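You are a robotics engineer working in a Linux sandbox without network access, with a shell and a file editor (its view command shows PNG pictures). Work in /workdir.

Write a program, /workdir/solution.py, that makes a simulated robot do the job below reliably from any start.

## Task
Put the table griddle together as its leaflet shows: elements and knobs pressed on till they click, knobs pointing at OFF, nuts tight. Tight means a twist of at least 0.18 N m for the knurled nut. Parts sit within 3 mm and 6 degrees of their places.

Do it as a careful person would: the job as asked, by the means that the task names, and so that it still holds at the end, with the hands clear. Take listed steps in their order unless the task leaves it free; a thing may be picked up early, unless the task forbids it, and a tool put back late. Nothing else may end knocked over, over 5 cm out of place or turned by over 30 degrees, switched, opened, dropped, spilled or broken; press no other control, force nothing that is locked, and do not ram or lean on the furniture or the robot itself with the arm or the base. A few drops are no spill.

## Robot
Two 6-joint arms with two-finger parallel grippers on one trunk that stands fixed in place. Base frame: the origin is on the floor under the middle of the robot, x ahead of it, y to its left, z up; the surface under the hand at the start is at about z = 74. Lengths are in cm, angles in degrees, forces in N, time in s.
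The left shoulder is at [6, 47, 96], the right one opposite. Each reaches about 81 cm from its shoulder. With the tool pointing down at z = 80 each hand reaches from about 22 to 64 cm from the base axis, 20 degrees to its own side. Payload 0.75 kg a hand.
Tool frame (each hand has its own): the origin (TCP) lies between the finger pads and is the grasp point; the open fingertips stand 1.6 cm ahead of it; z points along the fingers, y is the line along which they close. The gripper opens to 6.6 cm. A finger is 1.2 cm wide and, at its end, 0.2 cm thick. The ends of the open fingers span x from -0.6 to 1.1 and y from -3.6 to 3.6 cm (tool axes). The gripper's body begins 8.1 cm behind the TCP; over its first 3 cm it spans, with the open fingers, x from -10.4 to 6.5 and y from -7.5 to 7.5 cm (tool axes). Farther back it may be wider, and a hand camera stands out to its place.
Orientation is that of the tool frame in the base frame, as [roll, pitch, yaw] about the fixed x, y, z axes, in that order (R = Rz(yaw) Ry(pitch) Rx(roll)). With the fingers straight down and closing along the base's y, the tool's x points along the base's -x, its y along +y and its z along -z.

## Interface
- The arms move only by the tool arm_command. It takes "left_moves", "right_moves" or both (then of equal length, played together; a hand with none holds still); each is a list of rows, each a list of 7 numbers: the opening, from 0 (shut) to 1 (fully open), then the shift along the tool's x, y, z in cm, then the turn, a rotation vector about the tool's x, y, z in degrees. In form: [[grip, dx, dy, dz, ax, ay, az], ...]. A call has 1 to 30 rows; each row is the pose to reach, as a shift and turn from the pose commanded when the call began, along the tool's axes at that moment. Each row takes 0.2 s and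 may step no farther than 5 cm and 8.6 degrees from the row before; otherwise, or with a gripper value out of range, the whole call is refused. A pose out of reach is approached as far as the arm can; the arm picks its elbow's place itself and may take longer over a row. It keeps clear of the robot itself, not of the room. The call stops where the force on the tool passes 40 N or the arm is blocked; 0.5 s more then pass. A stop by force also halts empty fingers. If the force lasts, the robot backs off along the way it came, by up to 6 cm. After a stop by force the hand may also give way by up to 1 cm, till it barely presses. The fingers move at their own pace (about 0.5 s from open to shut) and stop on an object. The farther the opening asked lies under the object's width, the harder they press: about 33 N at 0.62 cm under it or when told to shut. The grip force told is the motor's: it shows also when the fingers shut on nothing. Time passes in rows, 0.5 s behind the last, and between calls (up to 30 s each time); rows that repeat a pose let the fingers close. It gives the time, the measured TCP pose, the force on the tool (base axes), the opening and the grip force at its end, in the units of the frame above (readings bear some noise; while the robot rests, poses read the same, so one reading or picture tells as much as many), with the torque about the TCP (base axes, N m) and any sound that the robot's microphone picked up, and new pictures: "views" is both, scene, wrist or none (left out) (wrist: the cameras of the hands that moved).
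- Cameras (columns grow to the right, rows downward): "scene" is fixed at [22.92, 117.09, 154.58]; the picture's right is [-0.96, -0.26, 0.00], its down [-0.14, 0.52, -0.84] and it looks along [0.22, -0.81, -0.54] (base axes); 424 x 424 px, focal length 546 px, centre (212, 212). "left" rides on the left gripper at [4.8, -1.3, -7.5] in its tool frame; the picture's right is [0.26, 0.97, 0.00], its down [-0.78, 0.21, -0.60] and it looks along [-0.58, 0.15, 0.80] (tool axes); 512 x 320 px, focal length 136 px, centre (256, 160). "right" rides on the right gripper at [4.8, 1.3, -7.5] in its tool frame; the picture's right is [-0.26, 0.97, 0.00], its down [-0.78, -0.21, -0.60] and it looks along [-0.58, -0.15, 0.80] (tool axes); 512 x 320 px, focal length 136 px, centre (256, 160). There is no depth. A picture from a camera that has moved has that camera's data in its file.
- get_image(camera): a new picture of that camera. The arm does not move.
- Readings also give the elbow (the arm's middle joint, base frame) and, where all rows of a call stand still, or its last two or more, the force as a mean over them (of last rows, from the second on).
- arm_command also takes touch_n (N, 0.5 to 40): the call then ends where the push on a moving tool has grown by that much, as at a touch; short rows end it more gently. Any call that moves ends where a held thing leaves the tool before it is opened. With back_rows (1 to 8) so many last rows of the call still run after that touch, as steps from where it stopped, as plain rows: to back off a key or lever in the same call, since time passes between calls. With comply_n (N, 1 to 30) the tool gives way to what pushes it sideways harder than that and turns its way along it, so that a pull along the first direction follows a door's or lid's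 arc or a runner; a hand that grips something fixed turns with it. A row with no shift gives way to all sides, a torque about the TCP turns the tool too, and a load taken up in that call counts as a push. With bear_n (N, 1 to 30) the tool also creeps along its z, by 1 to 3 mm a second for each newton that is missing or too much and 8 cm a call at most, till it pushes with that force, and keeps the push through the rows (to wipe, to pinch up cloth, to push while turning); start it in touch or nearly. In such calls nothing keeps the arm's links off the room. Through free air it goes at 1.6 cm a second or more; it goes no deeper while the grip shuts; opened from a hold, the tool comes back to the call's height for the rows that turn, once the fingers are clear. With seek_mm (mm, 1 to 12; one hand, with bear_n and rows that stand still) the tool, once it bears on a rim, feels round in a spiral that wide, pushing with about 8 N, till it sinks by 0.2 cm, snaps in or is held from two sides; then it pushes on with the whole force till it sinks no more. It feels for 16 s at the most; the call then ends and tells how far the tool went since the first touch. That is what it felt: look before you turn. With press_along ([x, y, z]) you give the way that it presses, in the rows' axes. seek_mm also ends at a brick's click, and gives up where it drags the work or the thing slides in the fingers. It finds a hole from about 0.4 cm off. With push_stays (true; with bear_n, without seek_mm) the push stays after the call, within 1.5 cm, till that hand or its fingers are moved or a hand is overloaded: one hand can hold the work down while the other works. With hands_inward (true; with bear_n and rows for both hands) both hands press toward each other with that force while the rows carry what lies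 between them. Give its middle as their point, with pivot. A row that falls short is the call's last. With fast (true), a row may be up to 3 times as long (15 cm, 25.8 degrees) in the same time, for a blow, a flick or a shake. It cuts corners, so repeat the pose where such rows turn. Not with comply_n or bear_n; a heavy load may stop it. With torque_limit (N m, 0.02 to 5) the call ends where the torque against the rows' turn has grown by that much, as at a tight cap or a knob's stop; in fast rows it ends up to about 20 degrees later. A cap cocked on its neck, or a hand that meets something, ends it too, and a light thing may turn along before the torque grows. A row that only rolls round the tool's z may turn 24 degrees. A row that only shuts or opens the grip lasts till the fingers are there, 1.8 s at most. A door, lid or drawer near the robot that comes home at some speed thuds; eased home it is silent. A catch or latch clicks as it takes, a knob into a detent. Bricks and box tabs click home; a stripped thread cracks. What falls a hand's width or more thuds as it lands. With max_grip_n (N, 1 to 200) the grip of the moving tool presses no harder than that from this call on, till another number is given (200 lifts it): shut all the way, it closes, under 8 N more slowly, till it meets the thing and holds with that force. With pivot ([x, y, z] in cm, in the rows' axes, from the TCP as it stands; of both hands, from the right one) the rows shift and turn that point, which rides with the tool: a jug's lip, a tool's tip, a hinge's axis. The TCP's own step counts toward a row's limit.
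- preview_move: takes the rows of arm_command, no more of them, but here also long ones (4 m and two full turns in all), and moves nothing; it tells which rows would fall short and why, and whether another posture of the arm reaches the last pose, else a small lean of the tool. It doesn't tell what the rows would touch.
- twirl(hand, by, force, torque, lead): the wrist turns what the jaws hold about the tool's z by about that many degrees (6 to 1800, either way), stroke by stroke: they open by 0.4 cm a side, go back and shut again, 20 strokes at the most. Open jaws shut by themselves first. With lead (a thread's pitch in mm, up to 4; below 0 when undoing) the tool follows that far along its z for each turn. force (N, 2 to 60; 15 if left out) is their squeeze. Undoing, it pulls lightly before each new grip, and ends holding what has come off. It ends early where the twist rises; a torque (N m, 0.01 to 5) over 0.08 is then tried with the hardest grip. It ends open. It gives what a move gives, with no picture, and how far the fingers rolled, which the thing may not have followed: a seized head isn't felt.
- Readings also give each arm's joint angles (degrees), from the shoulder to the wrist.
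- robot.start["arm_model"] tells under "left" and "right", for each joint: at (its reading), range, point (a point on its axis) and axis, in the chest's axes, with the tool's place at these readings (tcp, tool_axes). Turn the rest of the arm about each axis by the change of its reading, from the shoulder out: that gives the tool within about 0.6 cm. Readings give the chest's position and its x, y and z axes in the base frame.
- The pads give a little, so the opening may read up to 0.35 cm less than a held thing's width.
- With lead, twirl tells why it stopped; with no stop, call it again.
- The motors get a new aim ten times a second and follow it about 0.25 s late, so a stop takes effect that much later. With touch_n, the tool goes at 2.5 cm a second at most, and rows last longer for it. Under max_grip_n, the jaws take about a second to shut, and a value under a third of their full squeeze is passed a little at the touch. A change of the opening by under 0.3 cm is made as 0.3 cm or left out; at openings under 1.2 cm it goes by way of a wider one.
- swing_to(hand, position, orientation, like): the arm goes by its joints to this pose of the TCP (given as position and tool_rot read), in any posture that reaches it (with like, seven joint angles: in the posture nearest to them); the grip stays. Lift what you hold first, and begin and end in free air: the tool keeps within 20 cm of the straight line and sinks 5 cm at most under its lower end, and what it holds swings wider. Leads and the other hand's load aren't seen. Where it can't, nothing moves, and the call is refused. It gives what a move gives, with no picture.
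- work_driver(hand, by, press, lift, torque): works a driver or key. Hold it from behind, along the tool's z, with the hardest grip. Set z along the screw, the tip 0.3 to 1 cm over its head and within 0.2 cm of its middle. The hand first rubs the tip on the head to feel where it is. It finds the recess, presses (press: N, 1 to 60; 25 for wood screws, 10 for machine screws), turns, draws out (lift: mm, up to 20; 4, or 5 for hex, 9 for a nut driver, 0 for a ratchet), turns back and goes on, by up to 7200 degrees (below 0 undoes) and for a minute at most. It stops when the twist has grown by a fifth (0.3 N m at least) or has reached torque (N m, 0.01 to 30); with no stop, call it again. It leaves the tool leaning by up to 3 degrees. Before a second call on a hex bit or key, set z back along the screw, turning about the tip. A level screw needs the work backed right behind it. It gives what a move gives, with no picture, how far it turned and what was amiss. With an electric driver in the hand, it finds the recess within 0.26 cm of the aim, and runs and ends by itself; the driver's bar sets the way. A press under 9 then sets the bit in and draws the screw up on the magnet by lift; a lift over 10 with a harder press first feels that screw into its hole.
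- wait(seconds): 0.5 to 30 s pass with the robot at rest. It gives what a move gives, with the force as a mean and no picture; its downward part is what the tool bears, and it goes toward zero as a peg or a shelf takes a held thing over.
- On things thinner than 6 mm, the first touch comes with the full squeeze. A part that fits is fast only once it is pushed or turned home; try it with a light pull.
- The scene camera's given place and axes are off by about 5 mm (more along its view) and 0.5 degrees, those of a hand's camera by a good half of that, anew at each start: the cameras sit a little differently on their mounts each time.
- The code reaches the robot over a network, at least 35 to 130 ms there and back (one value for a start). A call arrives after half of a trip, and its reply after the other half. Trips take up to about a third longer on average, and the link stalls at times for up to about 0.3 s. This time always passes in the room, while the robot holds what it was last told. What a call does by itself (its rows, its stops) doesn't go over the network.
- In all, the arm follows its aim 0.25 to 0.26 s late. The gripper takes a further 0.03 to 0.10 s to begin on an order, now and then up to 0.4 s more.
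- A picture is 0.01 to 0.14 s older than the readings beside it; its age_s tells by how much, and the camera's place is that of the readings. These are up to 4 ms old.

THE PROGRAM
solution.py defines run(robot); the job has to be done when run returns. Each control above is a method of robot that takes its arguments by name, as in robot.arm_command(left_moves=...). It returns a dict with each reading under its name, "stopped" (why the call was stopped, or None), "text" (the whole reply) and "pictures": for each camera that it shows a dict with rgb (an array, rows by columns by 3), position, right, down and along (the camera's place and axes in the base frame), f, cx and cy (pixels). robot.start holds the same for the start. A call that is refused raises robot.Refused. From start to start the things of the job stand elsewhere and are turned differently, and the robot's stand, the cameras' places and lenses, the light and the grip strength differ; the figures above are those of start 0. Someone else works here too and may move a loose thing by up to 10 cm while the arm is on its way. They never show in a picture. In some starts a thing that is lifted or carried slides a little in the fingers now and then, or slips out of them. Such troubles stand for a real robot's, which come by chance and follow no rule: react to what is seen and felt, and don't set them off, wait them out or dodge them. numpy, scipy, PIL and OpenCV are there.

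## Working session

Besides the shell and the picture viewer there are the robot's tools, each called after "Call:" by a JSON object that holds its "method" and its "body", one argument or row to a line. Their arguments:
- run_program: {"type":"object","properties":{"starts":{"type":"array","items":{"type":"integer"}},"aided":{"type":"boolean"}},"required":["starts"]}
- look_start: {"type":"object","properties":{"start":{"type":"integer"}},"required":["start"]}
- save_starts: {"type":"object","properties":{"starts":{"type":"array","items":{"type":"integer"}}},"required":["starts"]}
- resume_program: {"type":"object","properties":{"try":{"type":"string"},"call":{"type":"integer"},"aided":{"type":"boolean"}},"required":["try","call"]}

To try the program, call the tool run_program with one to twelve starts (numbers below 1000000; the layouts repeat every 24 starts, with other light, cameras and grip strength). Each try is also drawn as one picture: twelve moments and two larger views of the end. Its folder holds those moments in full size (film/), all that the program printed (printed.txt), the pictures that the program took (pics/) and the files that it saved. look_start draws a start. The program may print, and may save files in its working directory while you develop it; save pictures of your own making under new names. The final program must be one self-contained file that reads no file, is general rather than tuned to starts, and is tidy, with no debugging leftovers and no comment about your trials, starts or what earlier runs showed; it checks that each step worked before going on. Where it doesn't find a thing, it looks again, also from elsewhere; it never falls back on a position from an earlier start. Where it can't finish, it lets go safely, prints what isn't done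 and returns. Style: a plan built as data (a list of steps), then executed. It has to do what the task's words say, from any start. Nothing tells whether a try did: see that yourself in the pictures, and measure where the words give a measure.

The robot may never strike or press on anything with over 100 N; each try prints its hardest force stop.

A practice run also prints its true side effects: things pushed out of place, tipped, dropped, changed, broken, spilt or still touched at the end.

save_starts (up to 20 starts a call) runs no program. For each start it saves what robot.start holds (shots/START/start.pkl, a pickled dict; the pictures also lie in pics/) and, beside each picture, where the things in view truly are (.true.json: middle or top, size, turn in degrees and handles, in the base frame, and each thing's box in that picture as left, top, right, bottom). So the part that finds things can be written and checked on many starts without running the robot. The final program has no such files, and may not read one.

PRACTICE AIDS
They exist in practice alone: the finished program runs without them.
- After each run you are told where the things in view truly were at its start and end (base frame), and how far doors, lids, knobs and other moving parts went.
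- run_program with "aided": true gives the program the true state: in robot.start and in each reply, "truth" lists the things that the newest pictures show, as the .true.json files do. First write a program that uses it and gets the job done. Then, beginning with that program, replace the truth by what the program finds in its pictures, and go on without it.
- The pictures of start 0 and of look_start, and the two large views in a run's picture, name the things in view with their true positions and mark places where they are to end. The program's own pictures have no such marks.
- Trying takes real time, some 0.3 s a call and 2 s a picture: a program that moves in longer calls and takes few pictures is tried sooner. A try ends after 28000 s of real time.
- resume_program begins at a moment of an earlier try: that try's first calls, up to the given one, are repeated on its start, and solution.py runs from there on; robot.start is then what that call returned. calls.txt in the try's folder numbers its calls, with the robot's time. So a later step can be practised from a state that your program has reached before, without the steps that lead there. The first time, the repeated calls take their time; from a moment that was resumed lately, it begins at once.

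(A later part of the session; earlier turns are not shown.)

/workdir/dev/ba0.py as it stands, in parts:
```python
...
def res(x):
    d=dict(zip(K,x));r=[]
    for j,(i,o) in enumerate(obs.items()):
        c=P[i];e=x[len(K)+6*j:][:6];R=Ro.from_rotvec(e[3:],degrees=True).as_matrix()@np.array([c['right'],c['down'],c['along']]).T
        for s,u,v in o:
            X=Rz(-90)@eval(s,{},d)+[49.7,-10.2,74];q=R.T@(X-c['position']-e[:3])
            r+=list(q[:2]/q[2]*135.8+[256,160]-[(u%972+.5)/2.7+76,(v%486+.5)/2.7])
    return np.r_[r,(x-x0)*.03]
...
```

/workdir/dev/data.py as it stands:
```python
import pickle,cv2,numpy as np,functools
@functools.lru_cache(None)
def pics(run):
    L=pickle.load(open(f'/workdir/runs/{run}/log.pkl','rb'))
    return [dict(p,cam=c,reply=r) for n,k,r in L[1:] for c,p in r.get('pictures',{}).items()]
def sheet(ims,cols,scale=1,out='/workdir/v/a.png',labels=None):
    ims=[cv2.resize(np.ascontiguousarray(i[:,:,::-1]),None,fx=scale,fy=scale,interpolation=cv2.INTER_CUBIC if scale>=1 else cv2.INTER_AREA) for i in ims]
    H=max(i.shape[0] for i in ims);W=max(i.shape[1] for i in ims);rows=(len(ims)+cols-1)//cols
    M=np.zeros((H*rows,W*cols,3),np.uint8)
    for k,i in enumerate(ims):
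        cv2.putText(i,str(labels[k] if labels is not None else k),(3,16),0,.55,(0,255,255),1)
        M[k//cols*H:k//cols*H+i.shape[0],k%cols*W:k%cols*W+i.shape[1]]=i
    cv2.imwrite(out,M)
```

```bash
mkdir -p /workdir/dev/src; cd /workdir/dev; cat > src/a_geometry.py <<'E'
import itertools
from dataclasses import dataclass, field

import cv2
import numpy as np
from scipy.spatial.transform import Rotation

cv2.setNumThreads(1)

# --------------------------------------------------------------------------------------
# Geometry. Poses are 4x4 matrices, lengths are in cm and angles in degrees.
# --------------------------------------------------------------------------------------

RAD = np.pi / 180
UP = np.array([0.0, 0.0, 1.0])


def unit(v):
    v = np.asarray(v, float)
    return v / (np.linalg.norm(v, axis=-1, keepdims=True) + 1e-12)


def norm(v):
    return float(np.linalg.norm(v))


def wrap(angle, period=360.0):
    return (angle + period / 2) % period - period / 2


def shift(x=0.0, y=0.0, z=0.0):
    pose = np.eye(4)
    pose[:3, 3] = x, y, z
    return pose


def turn(x=0.0, y=0.0, z=0.0):
    """The pose that turns by a rotation vector."""
    pose = np.eye(4)
    pose[:3, :3] = cv2.Rodrigues(np.array([x, y, z], float) * RAD)[0]
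    return pose


def flat_pose(x, y, z, yaw):
    return shift(x, y, z) @ turn(z=yaw)


def inverse(pose):
    out = np.eye(4)
    out[:3, :3] = pose[:3, :3].T
    out[:3, 3] = -pose[:3, :3].T @ pose[:3, 3]
    return out


def from_twist(twist):
    """The pose for a shift and a rotation vector, given as six numbers."""
    pose = turn(*twist[3:])
    pose[:3, 3] = twist[:3]
    return pose


def to_twist(pose):
    return np.r_[pose[:3, 3], Rotation.from_matrix(pose[:3, :3]).as_rotvec(degrees=True)]


def carry(pose, points):
    """Points given in a pose's own frame, in the frame that the pose is given in."""
    return np.asarray(points, float) @ pose[:3, :3].T + pose[:3, 3]


def yaw_of(pose):
    return np.arctan2(pose[1, 0] - pose[0, 1], pose[0, 0] + pose[1, 1]) / RAD


def tilt_of(pose):
    return np.arccos(np.clip(pose[2, 2], -1, 1)) / RAD


def adjoint(pose):
    """Maps a small twist in a pose's own frame to the frame that the pose is given in."""
    rot, out = pose[:3, :3], np.zeros((6, 6))
    out[:3, :3] = out[3:, 3:] = rot
    out[:3, 3:] = np.cross(pose[:3, 3], rot.T).T * RAD
    return out


def spread(*sigmas):
    return np.diag(np.square(np.array(sigmas, float)))


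def moved_spread(pose, covariance):
    """The covariance of a twist in a pose's own frame, in the frame that it is given in."""
    mapping = adjoint(pose)
    return mapping @ covariance @ mapping.T
E
cat > src/b_shape.py <<'E'
# --------------------------------------------------------------------------------------
# Shapes: the edges that a thing shows in a picture, and the solids that hide them.
# --------------------------------------------------------------------------------------

DARK, EITHER, BRIGHT = -1, 0, 1


class Shape:
    """Edge samples and solids. An edge's tone says how its inner (left) side looks."""

    def __init__(self, tone=EITHER, step=0.25):
        self.tone, self.step = tone, step
        self.samples = np.zeros((0, 9))
        self.boxes = np.zeros((0, 2, 3))
        self.cylinders = []

    def add(self, points, tangents, tone, weight, radius=0.0):
        rest = np.tile([radius, tone, weight], (len(points), 1))
        tangents = np.broadcast_to(unit(tangents), points.shape)
        self.samples = np.vstack([self.samples, np.hstack([points, tangents, rest])])

    def line(self, a, b, tone=EITHER, weight=1.0, radius=0.0):
        a, b = np.array(a, float), np.array(b, float)
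        count = max(1, int(norm(b - a) / self.step + 0.27))
        along = (np.arange(count)[:, None] + 0.8) / (count + 0.6)
        self.add(a + along * (b - a), b - a, tone, weight, radius)

    def rect(self, x0, x1, y0, y1, z, tone=EITHER, weight=1.0):
        corners = [(x0, y0, z), (x1, y0, z), (x1, y1, z), (x0, y1, z)]
        for k in range(4):
            self.line(corners[k - 1], corners[k], tone, weight)

    def ring(self, x, y, z, radius, tone=EITHER, weight=1.0):
        count = max(10, int(2 * np.pi * radius / self.step))
        angle = np.arange(count) * 2 * np.pi / count
        cos, sin = np.cos(angle), np.sin(angle)
        points = np.c_[x + radius * cos, y + radius * sin, np.full(count, z)]
        self.add(points, np.c_[-sin, cos, 0 * cos], tone, weight)

    def tube(self, a, b, radius, tone=EITHER, weight=1.0):
        self.line(a, b, tone, weight, radius)
        self.line(b, a, tone, weight, radius)

    def solid(self, x0, x1, y0, y1, z0, z1):
        box = np.sort([[x0, y0, z0], [x1, y1, z1]], axis=0)
        self.boxes = np.concatenate([self.boxes, box[None]])

    def box(self, x0, x1, y0, y1, z0, z1, foot=0.5):
        self.solid(x0, x1, y0, y1, z0, z1)
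        self.rect(x0, x1, y0, y1, z1)
        if foot:
            self.rect(x0, x1, y0, y1, z0, weight=foot)
        for x, y in itertools.product((x0, x1), (y0, y1)):
            self.line((x, y, z0), (x, y, z1))

    def cylinder(self, x, y, radius, z0, z1, tone=EITHER, weight=1.0, foot=0.5):
        self.cylinders.append((x, y, radius, z0, z1))
        self.ring(x, y, z1, radius, weight=weight)
        if foot:
            self.ring(x, y, z0, radius, tone, weight * foot)
        self.tube((x, y, z0), (x, y, z1), radius, tone, weight)

    def hides(self, eye, points, margin=-0.015, reach=1.0):
        """Whether the solids, grown by a margin, cut the sight lines from eye to points."""
        rays = (points - eye + 1e-7).astype(np.float32)
        hidden = np.zeros(len(points), bool)
        if len(self.boxes):
            low = (self.boxes[:, 0] - margin - eye).astype(np.float32)
            high = (self.boxes[:, 1] + margin - eye).astype(np.float32)
            enter, leave = np.float32(0), np.float32(reach)
            for k in range(3):
                a, b = low[:, k, None] / rays[:, k], high[:, k, None] / rays[:, k]
                enter = np.maximum(enter, np.minimum(a, b))
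                leave = np.minimum(leave, np.maximum(a, b))
            hidden |= (enter < leave).any(axis=0)
        for x, y, radius, z0, z1 in self.cylinders:
            start = eye[:2] - (x, y)
            length = (rays[:, :2] ** 2).sum(axis=1) + 1e-9
            middle = -(rays[:, :2] @ start) / length
            half = middle ** 2 - (start @ start - (radius + margin) ** 2) / length
            half = np.sqrt(np.maximum(half, 0))
            a, b = (z0 - margin - eye[2]) / rays[:, 2], (z1 + margin - eye[2]) / rays[:, 2]
            enter = np.maximum(np.maximum(middle - half, np.minimum(a, b)), 0)
            hidden |= enter < np.minimum(np.minimum(middle + half, np.maximum(a, b)), reach)
        return hidden

    def seen_from(self, eye, tone):
        """Points, tangents, tones and weights of the edges in sight, and which are outline."""
        points, tangents = self.samples[:, :3], self.samples[:, 3:6]
        radii, tones, weights = self.samples[:, 6:].T
        left = unit(np.cross(eye - points, tangents))
        points = points - left * radii[:, None]
        keep = ~self.hides(eye, points)
        points, tangents, left = points[keep], tangents[keep], left[keep]
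        tones, weights = tones[keep], weights[keep]
        if self.tone == EITHER:
            return points, tangents, tones, weights
        side = (self.hides(eye, points + 0.07 * left, 0, 9).astype(int)
                - self.hides(eye, points - 0.07 * left, 0, 9))
        crease = (side == 0) & (tones == EITHER)
        tones = np.where(tones == EITHER, side * tone, tones)
        return points, tangents, tones, np.where(crease, 0.5, 1.0) * weights
E
cat > src/d_vision.py <<'E'
# --------------------------------------------------------------------------------------
# Vision: fitting shapes to the edges in a picture.
# --------------------------------------------------------------------------------------

DIRECTIONS = 16
EDGE_LEVEL = 4.0


def sample(image, pixels):
    """Bilinear samples at pixel positions of shape (rows, columns, 2)."""
    return cv2.remap(image, (pixels - 0.5).astype(np.float32), None, cv2.INTER_LINEAR,
                     borderMode=cv2.BORDER_REPLICATE)


class Picture:
    """A camera picture, with its camera's pose as read and maps of its edges."""

    def __init__(self, data):
        self.rgb = np.asarray(data["rgb"], np.float32)
        self.focal, self.centre = float(data["f"]), np.array([data["cx"], data["cy"]], float)
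        self.size = np.array(self.rgb.shape[1::-1])
        self.pose = shift(*data["position"])
        axes = np.array([data["right"], data["down"], data["along"]]).T
        self.pose[:3, :3] = Rotation.from_matrix(axes).as_matrix()
        self.covered = np.zeros(self.rgb.shape[:2], bool)
        self.maps = {}

    def project(self, points):
        """Pixel positions of points in the camera's frame."""
        return points[..., :2] / np.maximum(points[..., 2:], 0.1) * self.focal + self.centre

    def rays(self, pixels):
        plane = (np.asarray(pixels, float) - self.centre) / self.focal
        return np.concatenate([plane, np.ones_like(plane[..., :1])], axis=-1)

    def shows(self, pixels, border=3):
        inside = ((pixels > border) & (pixels < self.size - border)).all(axis=-1)
        index = np.clip(pixels, 0, self.size - 1).astype(int)
        return inside & ~self.covered[index[..., 1], index[..., 0]]

    def thin_edges(self):
        """Rows, columns, strengths (0 to 1) and gradient directions of the edge pixels."""
        if "thin" not in self.maps:
            smooth = cv2.GaussianBlur(self.rgb, (0, 0), 0.6)
            dx, dy = (cv2.Sobel(smooth, cv2.CV_32F, *order).astype(np.int16)
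                      for order in ((1, 0), (0, 1)))
            rows, cols = np.nonzero((cv2.Canny(dx, dy, 14, 20, L2gradient=True) > 0)
                                    & ~self.covered)
            dx, dy = dx[rows, cols] / 8, dy[rows, cols] / 8
            pick = np.arange(len(rows)), np.argmax(dx * dx + dy * dy, axis=1)
            size = np.hypot(dx[pick], dy[pick]) - 1.2
            self.maps["thin"] = rows, cols, size / (size + EDGE_LEVEL), np.arctan2(dy, dx)[pick]
        return self.maps["thin"]

    def edge_map(self, cell):
        """Edge strength by direction, first signed and then unsigned, in square cells."""
        if cell not in self.maps:
            rows, cols, strength, angle = self.thin_edges()
            width, height = -(-self.size // cell)
            nearest = np.round(angle / (2 * np.pi) * DIRECTIONS).astype(int)
            stack = np.zeros((DIRECTIONS * 3 // 2, height, width), np.float32)
            for way in (nearest - 1, nearest, nearest + 1):
                match = np.cos(angle - way * 2 * np.pi / DIRECTIONS) ** 8
                np.add.at(stack, (way % DIRECTIONS, rows // cell, cols // cell),
                          strength * match * 2.5 / cell)
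            for way in range(DIRECTIONS):
                stack[way] = np.minimum(cv2.GaussianBlur(stack[way], (5, 5), 1.0), 0.9)
            half = DIRECTIONS // 2
            stack[DIRECTIONS:] = np.maximum(stack[:half], stack[half:DIRECTIONS])
            stack = (stack * 255).astype(np.uint8)
            unknown = self.covered[::cell, ::cell].copy()
            unknown[[0, -1]] = unknown[:, [0, -1]] = True
            stack[:, unknown] = 50
            self.maps[cell] = stack
        return self.maps[cell]


class Outline:
    """The edges of a shape as a picture should show them, at a pose in the camera's frame."""

    def __init__(self, picture, shape, pose, others=(), tone=None, border=3):
        self.picture = picture
        seen = shape.seen_from(inverse(pose)[:3, 3], shape.tone if tone is None else tone)
        ahead = carry(pose, seen[0])
        keep = (ahead[:, 2] > 1.5) & picture.shows(picture.project(ahead), border)
        for other, other_pose in others:
            back = inverse(other_pose)
            keep[keep] = ~other.hides(back[:3, 3], carry(back, ahead[keep]), 0.12)
        self.share = seen[3][keep].sum() / max(seen[3].sum(), 1e-9)
        self.points, self.tangents, self.tones, self.weights = (a[keep] for a in seen)
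        self.place(pose)

    def place(self, pose):
        """Sets pixels, their normals and how they move with a twist in the shape's frame."""
        rot, ahead = pose[:3, :3], carry(pose, self.points)
        depth = np.maximum(ahead[:, 2], 0.5)[:, None, None]
        slope = (rot[:2] - ahead[:, :2, None] / depth * rot[2]) * self.picture.focal / depth
        along = unit(np.einsum("nij,nj->ni", slope, self.tangents))
        self.pixels = self.picture.project(ahead)
        self.normals = np.c_[along[:, 1], -along[:, 0]]
        self.motion = np.concatenate([slope, np.cross(self.points[:, None], slope) * RAD], axis=2)

    def channels(self):
        angle = np.arctan2(self.normals[:, 1], self.normals[:, 0]) + np.pi * (self.tones < 0)
        way = np.round(angle / (2 * np.pi) * DIRECTIONS).astype(np.int32) % DIRECTIONS
        return np.where(self.tones == EITHER, DIRECTIONS + way % (DIRECTIONS // 2), way)

    def scores(self, twists, cell, most=220):
        """How well the outline lies on edges after each of many small twists."""
        pick = np.linspace(0, len(self.points) - 1, min(most, len(self.points))).astype(int)
        stack = self.picture.edge_map(cell)
        index = self.channels()[pick]
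        for axis in (1, 0):
            length = stack.shape[2 - axis]
            place = twists.astype(np.float32) @ (self.motion[pick, axis].T / cell).astype(np.float32)
            place += (self.pixels[pick, axis] / cell).astype(np.float32)
            index = index * length + np.clip(place, 0, length - 1).astype(np.int32)
        weights = self.weights[pick] / self.weights[pick].sum() / 255
        return np.einsum("ij,j->i", stack.ravel().take(index), weights.astype(np.float32))

    def nearest_edges(self, width):
        """For each sample, the offset in pixels to the best edge near it, and its strength."""
        steps = np.arange(-np.ceil(2 * width) - 1.5, np.ceil(2 * width) + 1.6, 0.5)
        line = self.pixels[:, None] + steps[:, None] * self.normals[:, None]
        aside = (self.normals[:, ::-1] * (0.9, -0.9))[:, None]
        profile = sum(sample(self.picture.rgb, line + k * aside) for k in (-1, 0, 1)) / 3
        slope = profile[:, 2:] - profile[:, :-2]
        tones = self.tones[:, None, None].astype(np.float32)
        slope = np.where(tones == EITHER, slope, np.maximum(slope * tones, 0))
        size = np.sqrt(np.einsum("ijk,ijk->ij", slope, slope) / 3)
        before, peak, after = size[:, :-2], size[:, 1:-1], size[:, 2:]
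        real = (peak >= before) & (peak > after) & (peak > 0.3 * size.max(axis=1)[:, None])
        offsets = steps[2:-2] + 0.25 * (before - after) / np.minimum(before + after - 2 * peak, -1e-6)
        strength = np.maximum(peak - 1.2, 0) * real
        strength = strength / (strength + EDGE_LEVEL) * np.exp(-0.5 * (offsets / width) ** 2)
        pick = np.arange(len(size)), strength.argmax(axis=1)
        return np.where(strength[pick] > 0, offsets[pick], 0), strength[pick]


@dataclass
class Fit:
    """A shape's pose in the camera's frame, and how well the picture bears it out."""
    pose: np.ndarray
    covariance: np.ndarray
    quality: float = 0.0
    share: float = 0.0
    count: int = 0
    surprise: float = 0.0
    information: np.ndarray = None


def search(outline, covariance, rng, count=1500):
    """Twists within the covariance that lay the outline on edges, the best first."""
    root = np.linalg.cholesky(covariance + 1e-9 * np.eye(6))
    motion = outline.motion.reshape(-1, 6) @ root
    gain, axes = np.linalg.eigh(motion.T @ motion / len(outline.points))
    gain, root = np.sqrt(np.maximum(gain, 1e-6)), root @ axes
    cells = [cell for cell in (4, 4, 2, 2, 1) if cell == 1 or gain[-1] > 1.2 * cell] + [1]
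    guesses = rng.normal(size=(2 * count, 6)) * np.clip(gain / cells[0], 0.4, 1.2)
    guesses[0] = 0
    for cell in cells:
        scores = outline.scores(guesses @ root.T, cell) - 0.004 * (guesses ** 2).sum(axis=1)
        ranked = guesses[np.argsort(-scores)[:250]]
        _, first = np.unique(np.round(ranked * gain / (2.0 * cell)) @ 31.0 ** np.arange(6),
                             return_index=True)
        best = ranked[np.sort(first)[:30]]
        noise = rng.normal(size=(count, 6)) * np.minimum(0.5 * cell / gain, 0.6)
        guesses = np.vstack([best, best[(rng.random(count) ** 2 * len(best)).astype(int)] + noise])
    chosen = [best[0]]
    for guess in best[1:12]:
        if min(norm((guess - other) * gain) for other in chosen) > 2.0:
            chosen.append(guess)
    return np.array(chosen[:3]) @ root.T


def refine(outline, pose, expected, covariance, widths=(1.6, 1.2, 0.9, 0.7, 0.7)):
    """Least squares on the nearest edges, held to the expected pose by its covariance."""
    if len(outline.points) < 8:
        return Fit(expected, covariance)
    prior = np.linalg.inv(covariance + 1e-9 * np.eye(6))
    noise = 0.4 ** 2 * (1 + len(outline.points) / 60)
    for width in widths:
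        outline.place(pose)
        offsets, strength = outline.nearest_edges(width)
        slope = np.einsum("ni,nij->nj", outline.normals, outline.motion)
        weighted = slope.T * (strength * outline.weights / noise)
        information = weighted @ slope
        away = to_twist(inverse(expected) @ pose)
        step = np.linalg.solve(information + prior, weighted @ offsets - prior @ away)
        pose = pose @ from_twist(step)
    return Fit(pose, np.linalg.inv(information + prior),
               float(np.average(strength, weights=outline.weights)), outline.share,
               len(offsets), float(np.sqrt(away @ prior @ away)), information)


def locate(picture, shape, expected, covariance, others=(), tone=None):
    """Fits a shape near its expected pose. Others are (shape, pose) pairs that may hide it."""
    outline = Outline(picture, shape, expected, others, tone)
    if len(outline.points) < 8:
        return Fit(expected, covariance)
    fits = []
    for twist in search(outline, covariance, np.random.default_rng(0)):
        pose = expected @ from_twist(twist)
        fits.append(refine(Outline(picture, shape, pose, others, tone), pose, expected, covariance))
    return max(fits, key=lambda fit: fit.quality - 0.003 * fit.surprise ** 2)
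E
cat > lib.py <<'E'
import os,glob
os.environ['OMP_NUM_THREADS']=os.environ['OPENBLAS_NUM_THREADS']='1'
for _f in sorted(glob.glob('/workdir/dev/src/[a-y]_*.py')): exec(compile(open(_f).read(),_f,'exec'))
from data import *
import time
np.set_printoptions(precision=2,suppress=True,linewidth=170)
def draw(pic,items,scale=3,crop=None,gamma=.8):
    im=cv2.resize((255*(pic.rgb/255)**gamma).astype(np.uint8),None,fx=scale,fy=scale,interpolation=cv2.INTER_CUBIC)
    for it in items:
        o=Outline(pic,*it)
        for p,t in zip(o.pixels,o.tones):
            x,y=(p*scale-.5).astype(int); im[y:y+2,x:x+2]=(0,255,0) if t==0 else (255,0,0) if t<0 else (0,128,255)
    if crop is not None: x0,y0,x1,y1=[int(max(0,c)*scale) for c in crop]; im=im[y0:y1,x0:x1]
    return im
E
python3 -c "
from data import *
ims=[]
for r in ('004_start5','004_start4'):
    P=pics(r);m=np.percentile(np.array([p['rgb'] for p in P]),70,axis=0);ims.append((255*(m/255)**.55).astype(np.uint8))
sheet(ims,1,2.5)"
```

```text
(no output)
```

View /workdir/v/a.png

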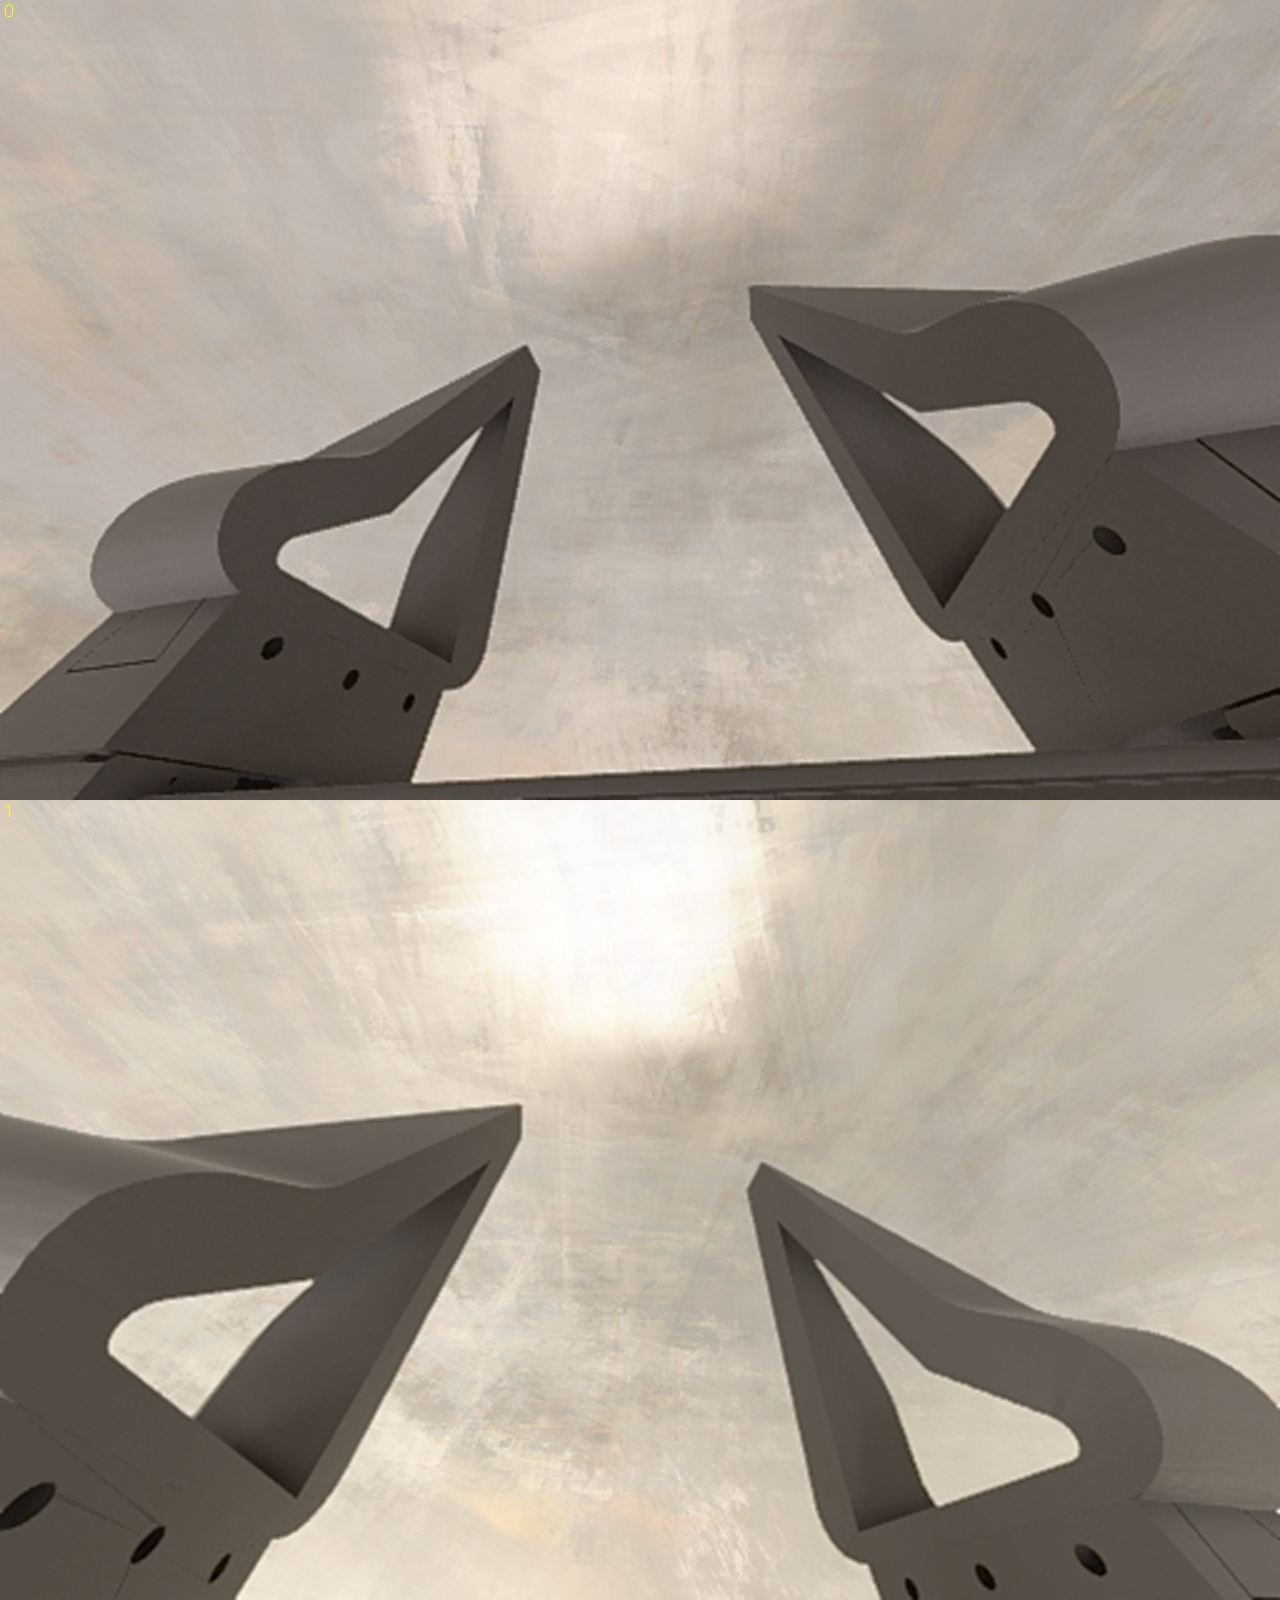

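```bash
cd /workdir/dev; cat > basefit.py <<'E'
from lib import *
import sys,json
par=dict(W=14.03,F=-9.85,B=9.85,H=5.26,rx=12.47,ry0=-3.91,ry1=8.42,gx0=13.1,gx1=13.45,gy0=-3.72,gy1=8.3,by0=-2.42,by1=7.08,bz=3.59,bc=6.36,fx=3.9,fy0=-2.35,fy1=-.25,fz=1.7,sx=1.88,sy0=4.26,sy1=6.42,sz=2.6,hy=7.65,hw=.3,lz=4.69,ly0=-3.21,ly1=6.87,floor=1.5,dx=16.1,dy=3.23,dz=4.2,dr=.27,yc=2.32,stz=6.0,str=.3,px0=6.7,px1=12.4,py0=-9.0,py1=-5.2,pz=3.5,k0=.7,kd=6.0,ky=-7.5,kr=1.,my0=-5.6,my1=-5.1,ax=12.56,ay0=9.05,ay1=9.4,dv=.15,dz2=5.26,qx=.9,qy=5.35,qr=.25,qz=3.5,foot=.8,kz=6.9,sr=.32,tip=17.6,focal=135.8)
def build(d):
    g=type('o',(),d);s=Shape(step=.3)
    s.rect(-g.W,g.W,g.F,g.B,g.H)
    s.solid(-g.W,g.W,g.F,g.B,g.foot,g.floor)
    s.solid(-g.W,g.px0,g.F,g.ry0,g.foot,g.H);s.solid(g.px0-1,g.W,g.F,g.py0,g.foot,g.H);s.solid(g.px0-1,g.W,g.py1,g.ry0,g.foot,g.H);s.solid(g.px1,g.W,g.F,g.ry0,g.foot,g.H)
    s.solid(-g.W,g.W,g.F,g.ry0,g.foot,g.pz)
    s.solid(-g.W,g.W,g.ry1,g.B,g.foot,g.H);s.solid(-g.W,g.W,g.ly1,g.B,g.foot,g.lz);s.solid(-g.W,g.W,g.ry0-.5,g.ly0,g.foot,g.lz)
    s.solid(-g.dv,g.dv,g.ry0,g.ry1,g.foot,g.dz2)
    s.rect(-g.rx,g.rx,g.ry0,g.ry1,g.H)
    s.rect(g.px0,g.px1,g.py0,g.py1,g.H);s.rect(g.px0,g.px1,g.py0,g.py1,g.pz,weight=.5)
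    s.rect(-g.ax,g.ax,g.ay0,g.ay1,g.H,DARK)
    s.rect(-g.W,g.W,g.F,g.B,g.foot,BRIGHT)
    s.rect(-g.rx,g.rx,g.ly0,g.ly1,g.floor,weight=.5)
    for y in (g.ly0,g.ly1): s.line((-g.rx,y,g.lz),(g.rx,y,g.lz))
    for k in (-1,1):
        s.solid(k*g.rx,k*g.W,g.F,g.B,g.foot,g.H)
        s.line((k*g.dv,g.ry0,g.dz2),(k*g.dv,g.ry1,g.dz2))
        s.rect(*sorted((k*g.gx0,k*g.gx1)),g.gy0,g.gy1,g.H,DARK)
        c=k*g.bc
        s.rect(c-g.fx,c+g.fx,g.fy0,g.fy1,g.fz,weight=.3)
        s.box(c-g.sx,c+g.sx,g.sy0,g.sy1,g.floor,g.sz)
        s.rect(c-g.hw,c+g.hw,g.hy-g.hw,g.hy+g.hw,g.lz,DARK,2)
        for j in (-1,1):
            s.cylinder(c+j*g.qx,g.qy,g.qr,g.sz,g.qz,DARK,.6,1)
            s.cylinder(k*g.dx,g.yc+j*g.dy,g.dr,g.bz,g.dz,weight=.5)
        s.cylinder(k*g.dx,g.yc,g.str,g.bz,g.stz,weight=.5)
        s.solid(k*g.W,k*g.tip,g.by0,g.by1,g.bz-.3,g.bz)
        s.line((k*g.tip,g.by0,g.bz),(k*g.tip,g.by1,g.bz))
        for y in (g.by0,g.by1): s.line((k*g.W,y,g.bz),(k*g.tip,y,g.bz))
    for k in range(3):
        x=g.k0-k*g.kd
        s.ring(x,g.ky,g.H,g.kr,DARK,2);s.rect(x-.13,x+.13,g.my0,g.my1,g.H,DARK)
        s.cylinder(x,g.ky,g.sr,g.H,g.kz,weight=.5)
    return s
if __name__=='__main__':
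  D=[]
  for run,b in (('004_start5',(49.7,-10.2,74,-90)),('004_start4',(51.2,10.8,74,-92)),('004_start3',(54.7,-11.6,74,90))):
    P=pics(run);m=np.percentile(np.array([p['rgb'][...,1] for p in P]),70,axis=0)<95
    m=cv2.dilate(m.astype(np.uint8),np.ones((7,7)))>0
    for i,p in enumerate(P):
        pic=Picture(p);pic.covered=m;D.append([pic,flat_pose(*b),None,run,i])
  s=build(par);t=time.time()
  for d in D:
    pic,B=d[:2];e=inverse(pic.pose)@B
    d[2]=locate(pic,s,e,moved_spread(inverse(e)@shift(0,0,9),spread(.6,.6,.6,3,3,3)))
    f=locate(pic,s,d[2].pose,moved_spread(inverse(e)@shift(0,0,9),spread(.3,.3,.3,1.5,1.5,1.5)))
    if f.quality>d[2].quality: d[2]=f
    pic.maps={}
  print(time.time()-t,np.array([d[2].quality for d in D]))
  pickle.dump([(d[2].pose,d[2].quality) for d in D],open('bf0.pkl','wb'))
  I=[4,8,17,22,38,41,50,95];sheet([draw(D[i][0],[(s,D[i][2].pose)],2,(56,0,456,180)) for i in I],2,labels=I)
E
python3 basefit.py
```

```text
22.344303369522095 [0.61 0.55 0.56 0.53 0.59 0.64 0.64 0.58 0.51 0.5  0.63 0.65 0.59 0.55 0.49 0.49 0.52 0.55 0.57 0.48 0.46 0.51 0.56 0.58 0.65 0.69 0.59 0.56 0.58 0.65 0.61 0.58 0.52
 0.51 0.6  0.55 0.6  0.58 0.56 0.62 0.57 0.58 0.63 0.61 0.58 0.52 0.59 0.64 0.65 0.56 0.53 0.53 0.62 0.65 0.61 0.58 0.55 0.52 0.54 0.59 0.58 0.5  0.49 0.54 0.56 0.62
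 0.66 0.67 0.54 0.49 0.56 0.62 0.55 0.54 0.48 0.51 0.58 0.56 0.59 0.54 0.54 0.58 0.57 0.56 0.48 0.52 0.53 0.5  0.5  0.51 0.57 0.51 0.5  0.51 0.49 0.55 0.48 0.49 0.55
 0.54 0.55 0.47 0.46 0.55 0.56 0.59 0.61 0.55 0.59 0.6  0.57 0.63 0.56 0.52 0.46 0.5  0.6  0.54 0.5  0.51 0.55 0.57 0.6  0.56 0.59 0.6 ]
```

View /workdir/v/a.png

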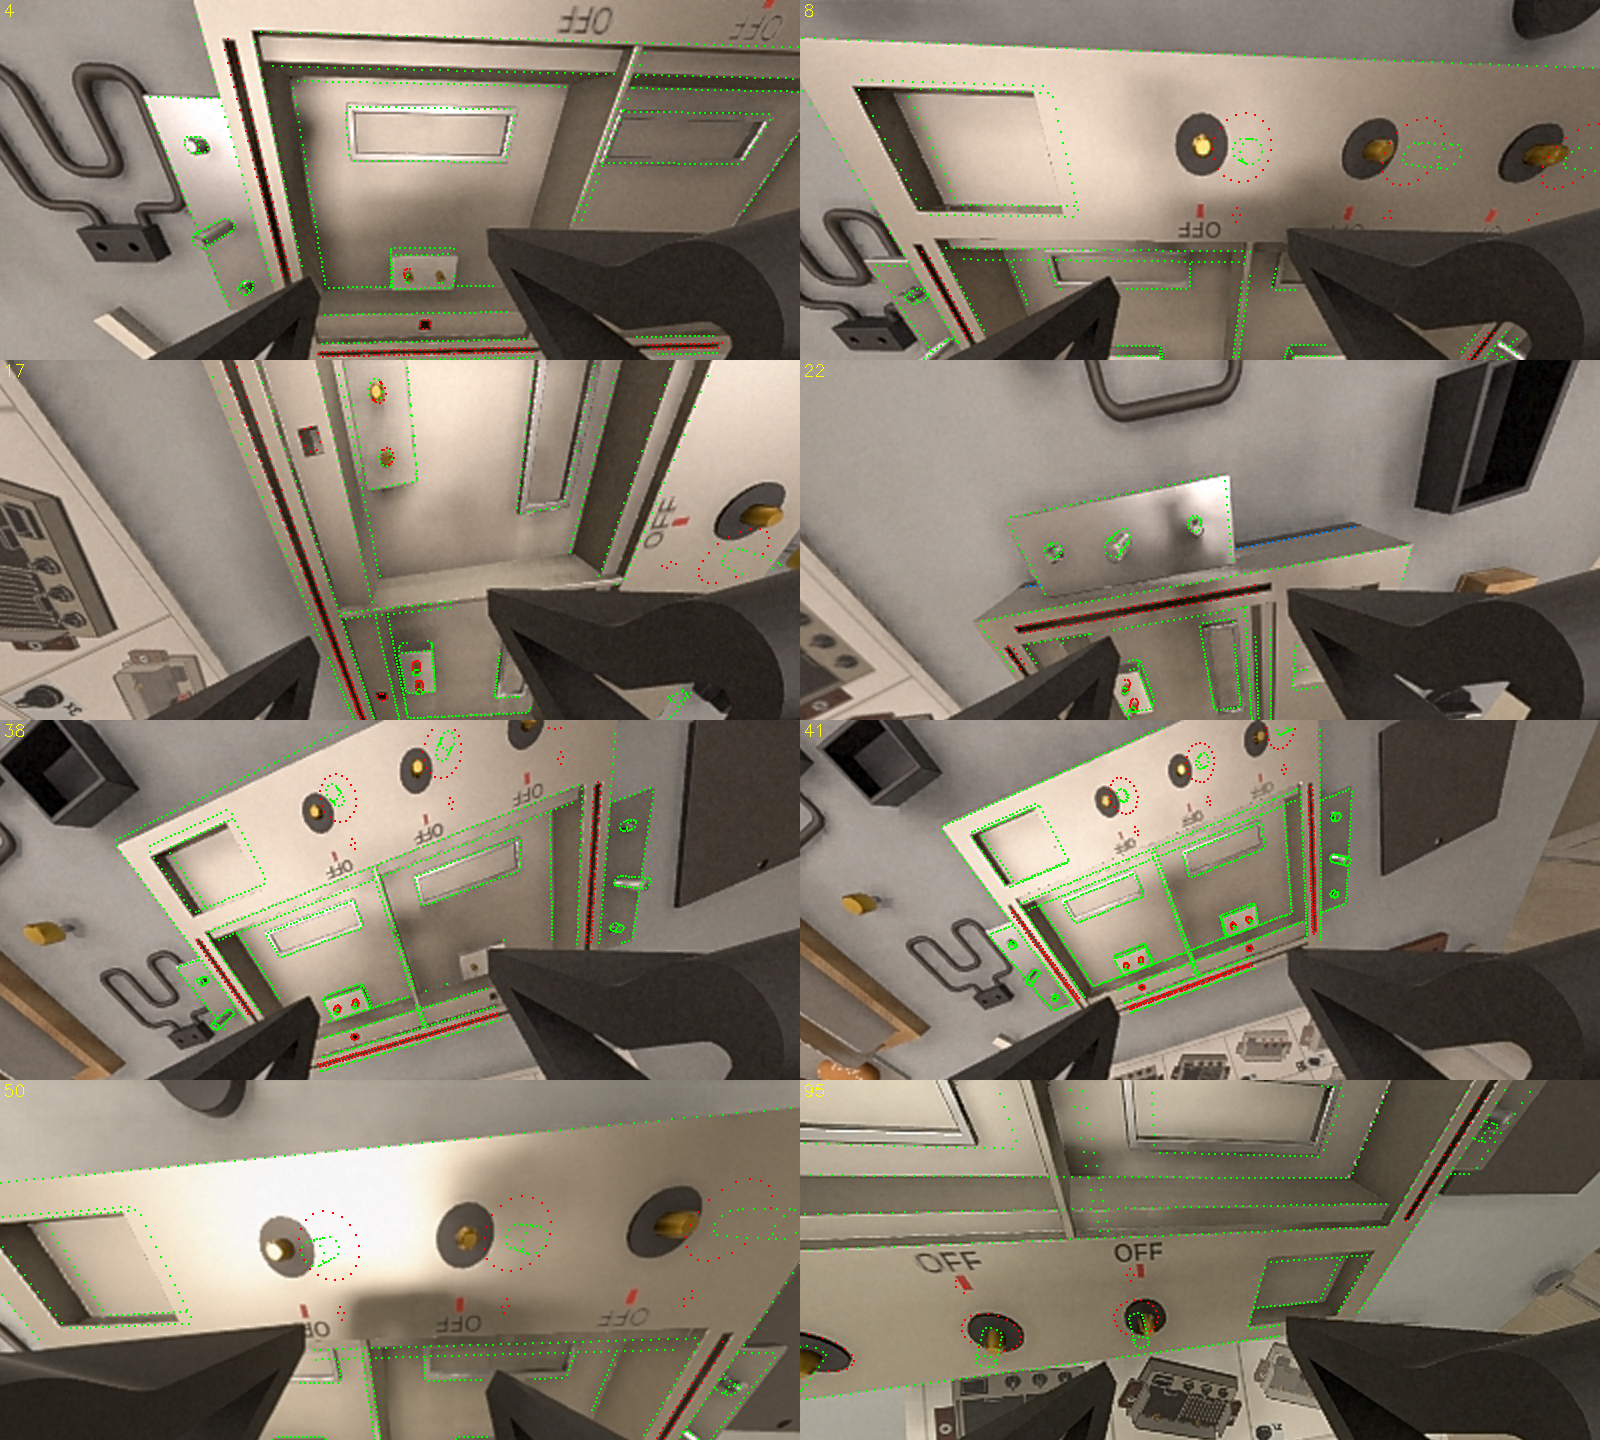

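```bash
cd /workdir/dev; cat > pba.py <<'E'
from lib import *
def param_ba(build,par,views,widths,fixed=(),sig=.3,cov=None,tone=None):
    """views: list of [pic,pose,(expected,cov)]; refines par and poses in place"""
    K=[k for k in par if k not in fixed]
    for w in widths:
        s=build(par);dS=[]
        for k in K:
            q=build(dict(par,**{k:par[k]+1e-6})).samples
            if q.shape!=s.samples.shape: q=2*s.samples-build(dict(par,**{k:par[k]-1e-6})).samples
            dS.append((q-s.samples)/1e-6)
        dS=np.array(dS);H=np.eye(len(K))/sig**2;g=np.zeros(len(K));back=[];Q=[];E=[]
        s.samples[:,8]+=np.arange(len(s.samples))*1e-9;order={v:i for i,v in enumerate(s.samples[:,8])};order.update({v*.5:i for i,v in enumerate(s.samples[:,8]) if v*.5 not in order})
        for v in views:
            pic,pose=v[:2]
            if 'focal' in par: pic.focal=par['focal']
            o=Outline(pic,s,pose,tone=tone)
            if len(o.points)<8: back.append(None);continue
            eye=inverse(pose)[:3,3];left=unit(np.cross(eye-s.samples[:,:3],s.samples[:,3:6]));allp=s.samples[:,:3]-left*s.samples[:,6:7]
            look={p.tobytes():i for i,p in enumerate(allp)};idx=[look[p.tobytes()] for p in o.points]
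            off,st=o.nearest_edges(w);A=np.einsum('ni,nij->nj',o.normals,o.motion)
            dP=dS[:,idx,:3]-left[idx]*dS[:,idx,6:7];B=np.einsum('nj,knj->nk',A[:,:3],dP)
            if 'focal' in K: B[:,K.index('focal')]=((o.pixels-pic.centre)*o.normals).sum(1)/pic.focal
            W=st*o.weights/.4**2;Haa=A.T*W@A+np.diag([3,3,3,.3,.3,.3]);Hab=A.T*W@B;ga=A.T*W@off
            if len(v)>2:
                Pi=np.linalg.inv(v[3]);Haa+=Pi;ga-=Pi@to_twist(inverse(v[2])@pose)
            I=np.linalg.inv(Haa);H+=B.T*W@B-Hab.T@I@Hab;g+=B.T*W@off-Hab.T@I@ga;back.append((I,ga,Hab));Q.append(np.average(st,weights=o.weights));E.append(np.average(off**2,weights=W+1e-9))
        d=np.linalg.solve(H,g)
        for k,x in zip(K,d): par[k]+=float(x)
        for v,b in zip(views,back):
            if b: v[1]=v[1]@from_twist(b[0]@(b[1]-b[2]@d))
    sd=np.sqrt(np.diag(np.linalg.inv(H)))
    print('q',np.mean(Q),'rms',np.sqrt(np.mean(E)));print(','.join(f'{k}={par[k]:.3f}'+('?' if e>.05 else '') for k,e in zip(K,sd)))
    return np.array(Q)
E
cat > bf2.py <<'E'
from basefit import *
from pba import *
par.update(k0=1.9,kd=5.5,ky=-7.3,px0=7.1,py0=-8.8,my0=-5.7,my1=-5.3)
D=[]
for run,b in (('004_start5',(49.7,-10.2,74,-90)),('004_start4',(51.2,10.8,74,-92)),('004_start3',(54.7,-11.6,74,90))):
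    P=pics(run);m=np.percentile(np.array([p['rgb'][...,1] for p in P]),70,axis=0)<95
    m=cv2.dilate(m.astype(np.uint8),np.ones((7,7)))>0
    for i,p in enumerate(P):
        pic=Picture(p);pic.covered=m;D.append([pic,flat_pose(*b)])
for it in range(2):
    s=build(par);V=[]
    for pic,B in D:
        e=inverse(pic.pose)@B
        f=locate(pic,s,e,moved_spread(inverse(e)@shift(0,0,9),spread(.6,.6,.6,3,3,3)))
        g=locate(pic,s,f.pose,moved_spread(inverse(e)@shift(0,0,9),spread(.3,.3,.3,1.5,1.5,1.5)))
        V.append([pic,max(f,g,key=lambda f:f.quality).pose]);pic.maps={}
    Q=param_ba(build,par,V,[3,3,2.5,2,2,1.5,1.5,1.2,1,1,1] if it==0 else [2,1.5,1.2,1,1,1,1,.8,.8,.8,.8],fixed=('tip','B','H'))
print(Q)
pickle.dump((par,[v[1] for v in V],Q),open('bf1.pkl','wb'))
s=build(par)
I=[4,8,17,22,38,41,50,95];sheet([draw(V[i][0],[(s,V[i][1])],2,(56,0,456,180)) for i in I],2,labels=I)
E
python3 bf2.py
```

```text
q 0.8050093189992055 rms 0.33174897725915603
W=14.141,F=-9.888,rx=12.638,ry0=-4.284,ry1=8.345,gx0=13.207,gx1=13.572,gy0=-4.058,gy1=8.120,by0=-2.731,by1=6.791,bz=3.873,bc=6.325,fx=3.898,fy0=-2.602,fy1=-0.576,fz=1.715,sx=1.884,sy0=4.054,sy1=6.224,sz=2.831,hy=7.552,hw=0.349,lz=4.641,ly0=-3.681,ly1=6.743,floor=1.700,dx=16.039,dy=3.205,dz=4.241,dr=0.277,yc=2.035,stz=6.333,str=0.230,px0=7.334,px1=12.703,py0=-8.884,py1=-5.282,pz=3.883,k0=2.118,kd=5.831,ky=-7.619,kr=0.914,my0=-5.745,my1=-5.237,ax=12.615,ay0=8.927,ay1=9.283,dv=0.106,dz2=5.178,qx=0.905,qy=5.148,qr=0.233,qz=3.501,foot=1.030,kz=6.312,sr=0.215,focal=135.671
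q 0.788178126876768 rms 0.2924760394096343
W=14.144,F=-9.893,rx=12.639,ry0=-4.289,ry1=8.343,gx0=13.209,gx1=13.575,gy0=-4.061,gy1=8.119,by0=-2.734,by1=6.790,bz=3.874,bc=6.325,fx=3.922,fy0=-2.610,fy1=-0.571,fz=1.727,sx=1.885,sy0=4.050,sy1=6.222,sz=2.834,hy=7.550,hw=0.349,lz=4.642,ly0=-3.686,ly1=6.740,floor=1.701,dx=16.055,dy=3.209,dz=4.120,dr=0.284,yc=2.035,stz=6.426,str=0.236,px0=7.335,px1=12.705,py0=-8.888,py1=-5.286,pz=3.883,k0=2.117,kd=5.831,ky=-7.620,kr=0.910,my0=-5.749,my1=-5.241,ax=12.616,ay0=8.925,ay1=9.281,dv=0.107,dz2=5.186,qx=0.905,qy=5.146,qr=0.233,qz=3.493,foot=1.041,kz=6.321,sr=0.209,focal=135.691
[0.81 0.79 0.73 0.77 0.78 0.78 0.77 0.79 0.76 0.77 0.76 0.77 0.78 0.76 0.74 0.71 0.76 0.76 0.77 0.76 0.72 0.7  0.75 0.78 0.86 0.85 0.85 0.8  0.86 0.86 0.87 0.83 0.77
 0.77 0.8  0.81 0.79 0.77 0.79 0.76 0.78 0.79 0.8  0.78 0.8  0.78 0.77 0.79 0.79 0.76 0.77 0.78 0.79 0.8  0.79 0.8  0.79 0.76 0.81 0.78 0.78 0.79 0.75 0.73 0.76 0.8
 0.83 0.82 0.81 0.74 0.79 0.83 0.79 0.78 0.73 0.73 0.78 0.81 0.77 0.75 0.73 0.76 0.76 0.74 0.79 0.8  0.79 0.81 0.78 0.79 0.8  0.81 0.81 0.8  0.79 0.79 0.77 0.76 0.79
 0.75 0.79 0.74 0.76 0.81 0.77 0.77 0.81 0.75 0.8  0.78 0.82 0.86 0.87 0.79 0.83 0.86 0.87 0.83 0.82 0.83 0.85 0.83 0.81 0.83 0.83 0.78]
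```

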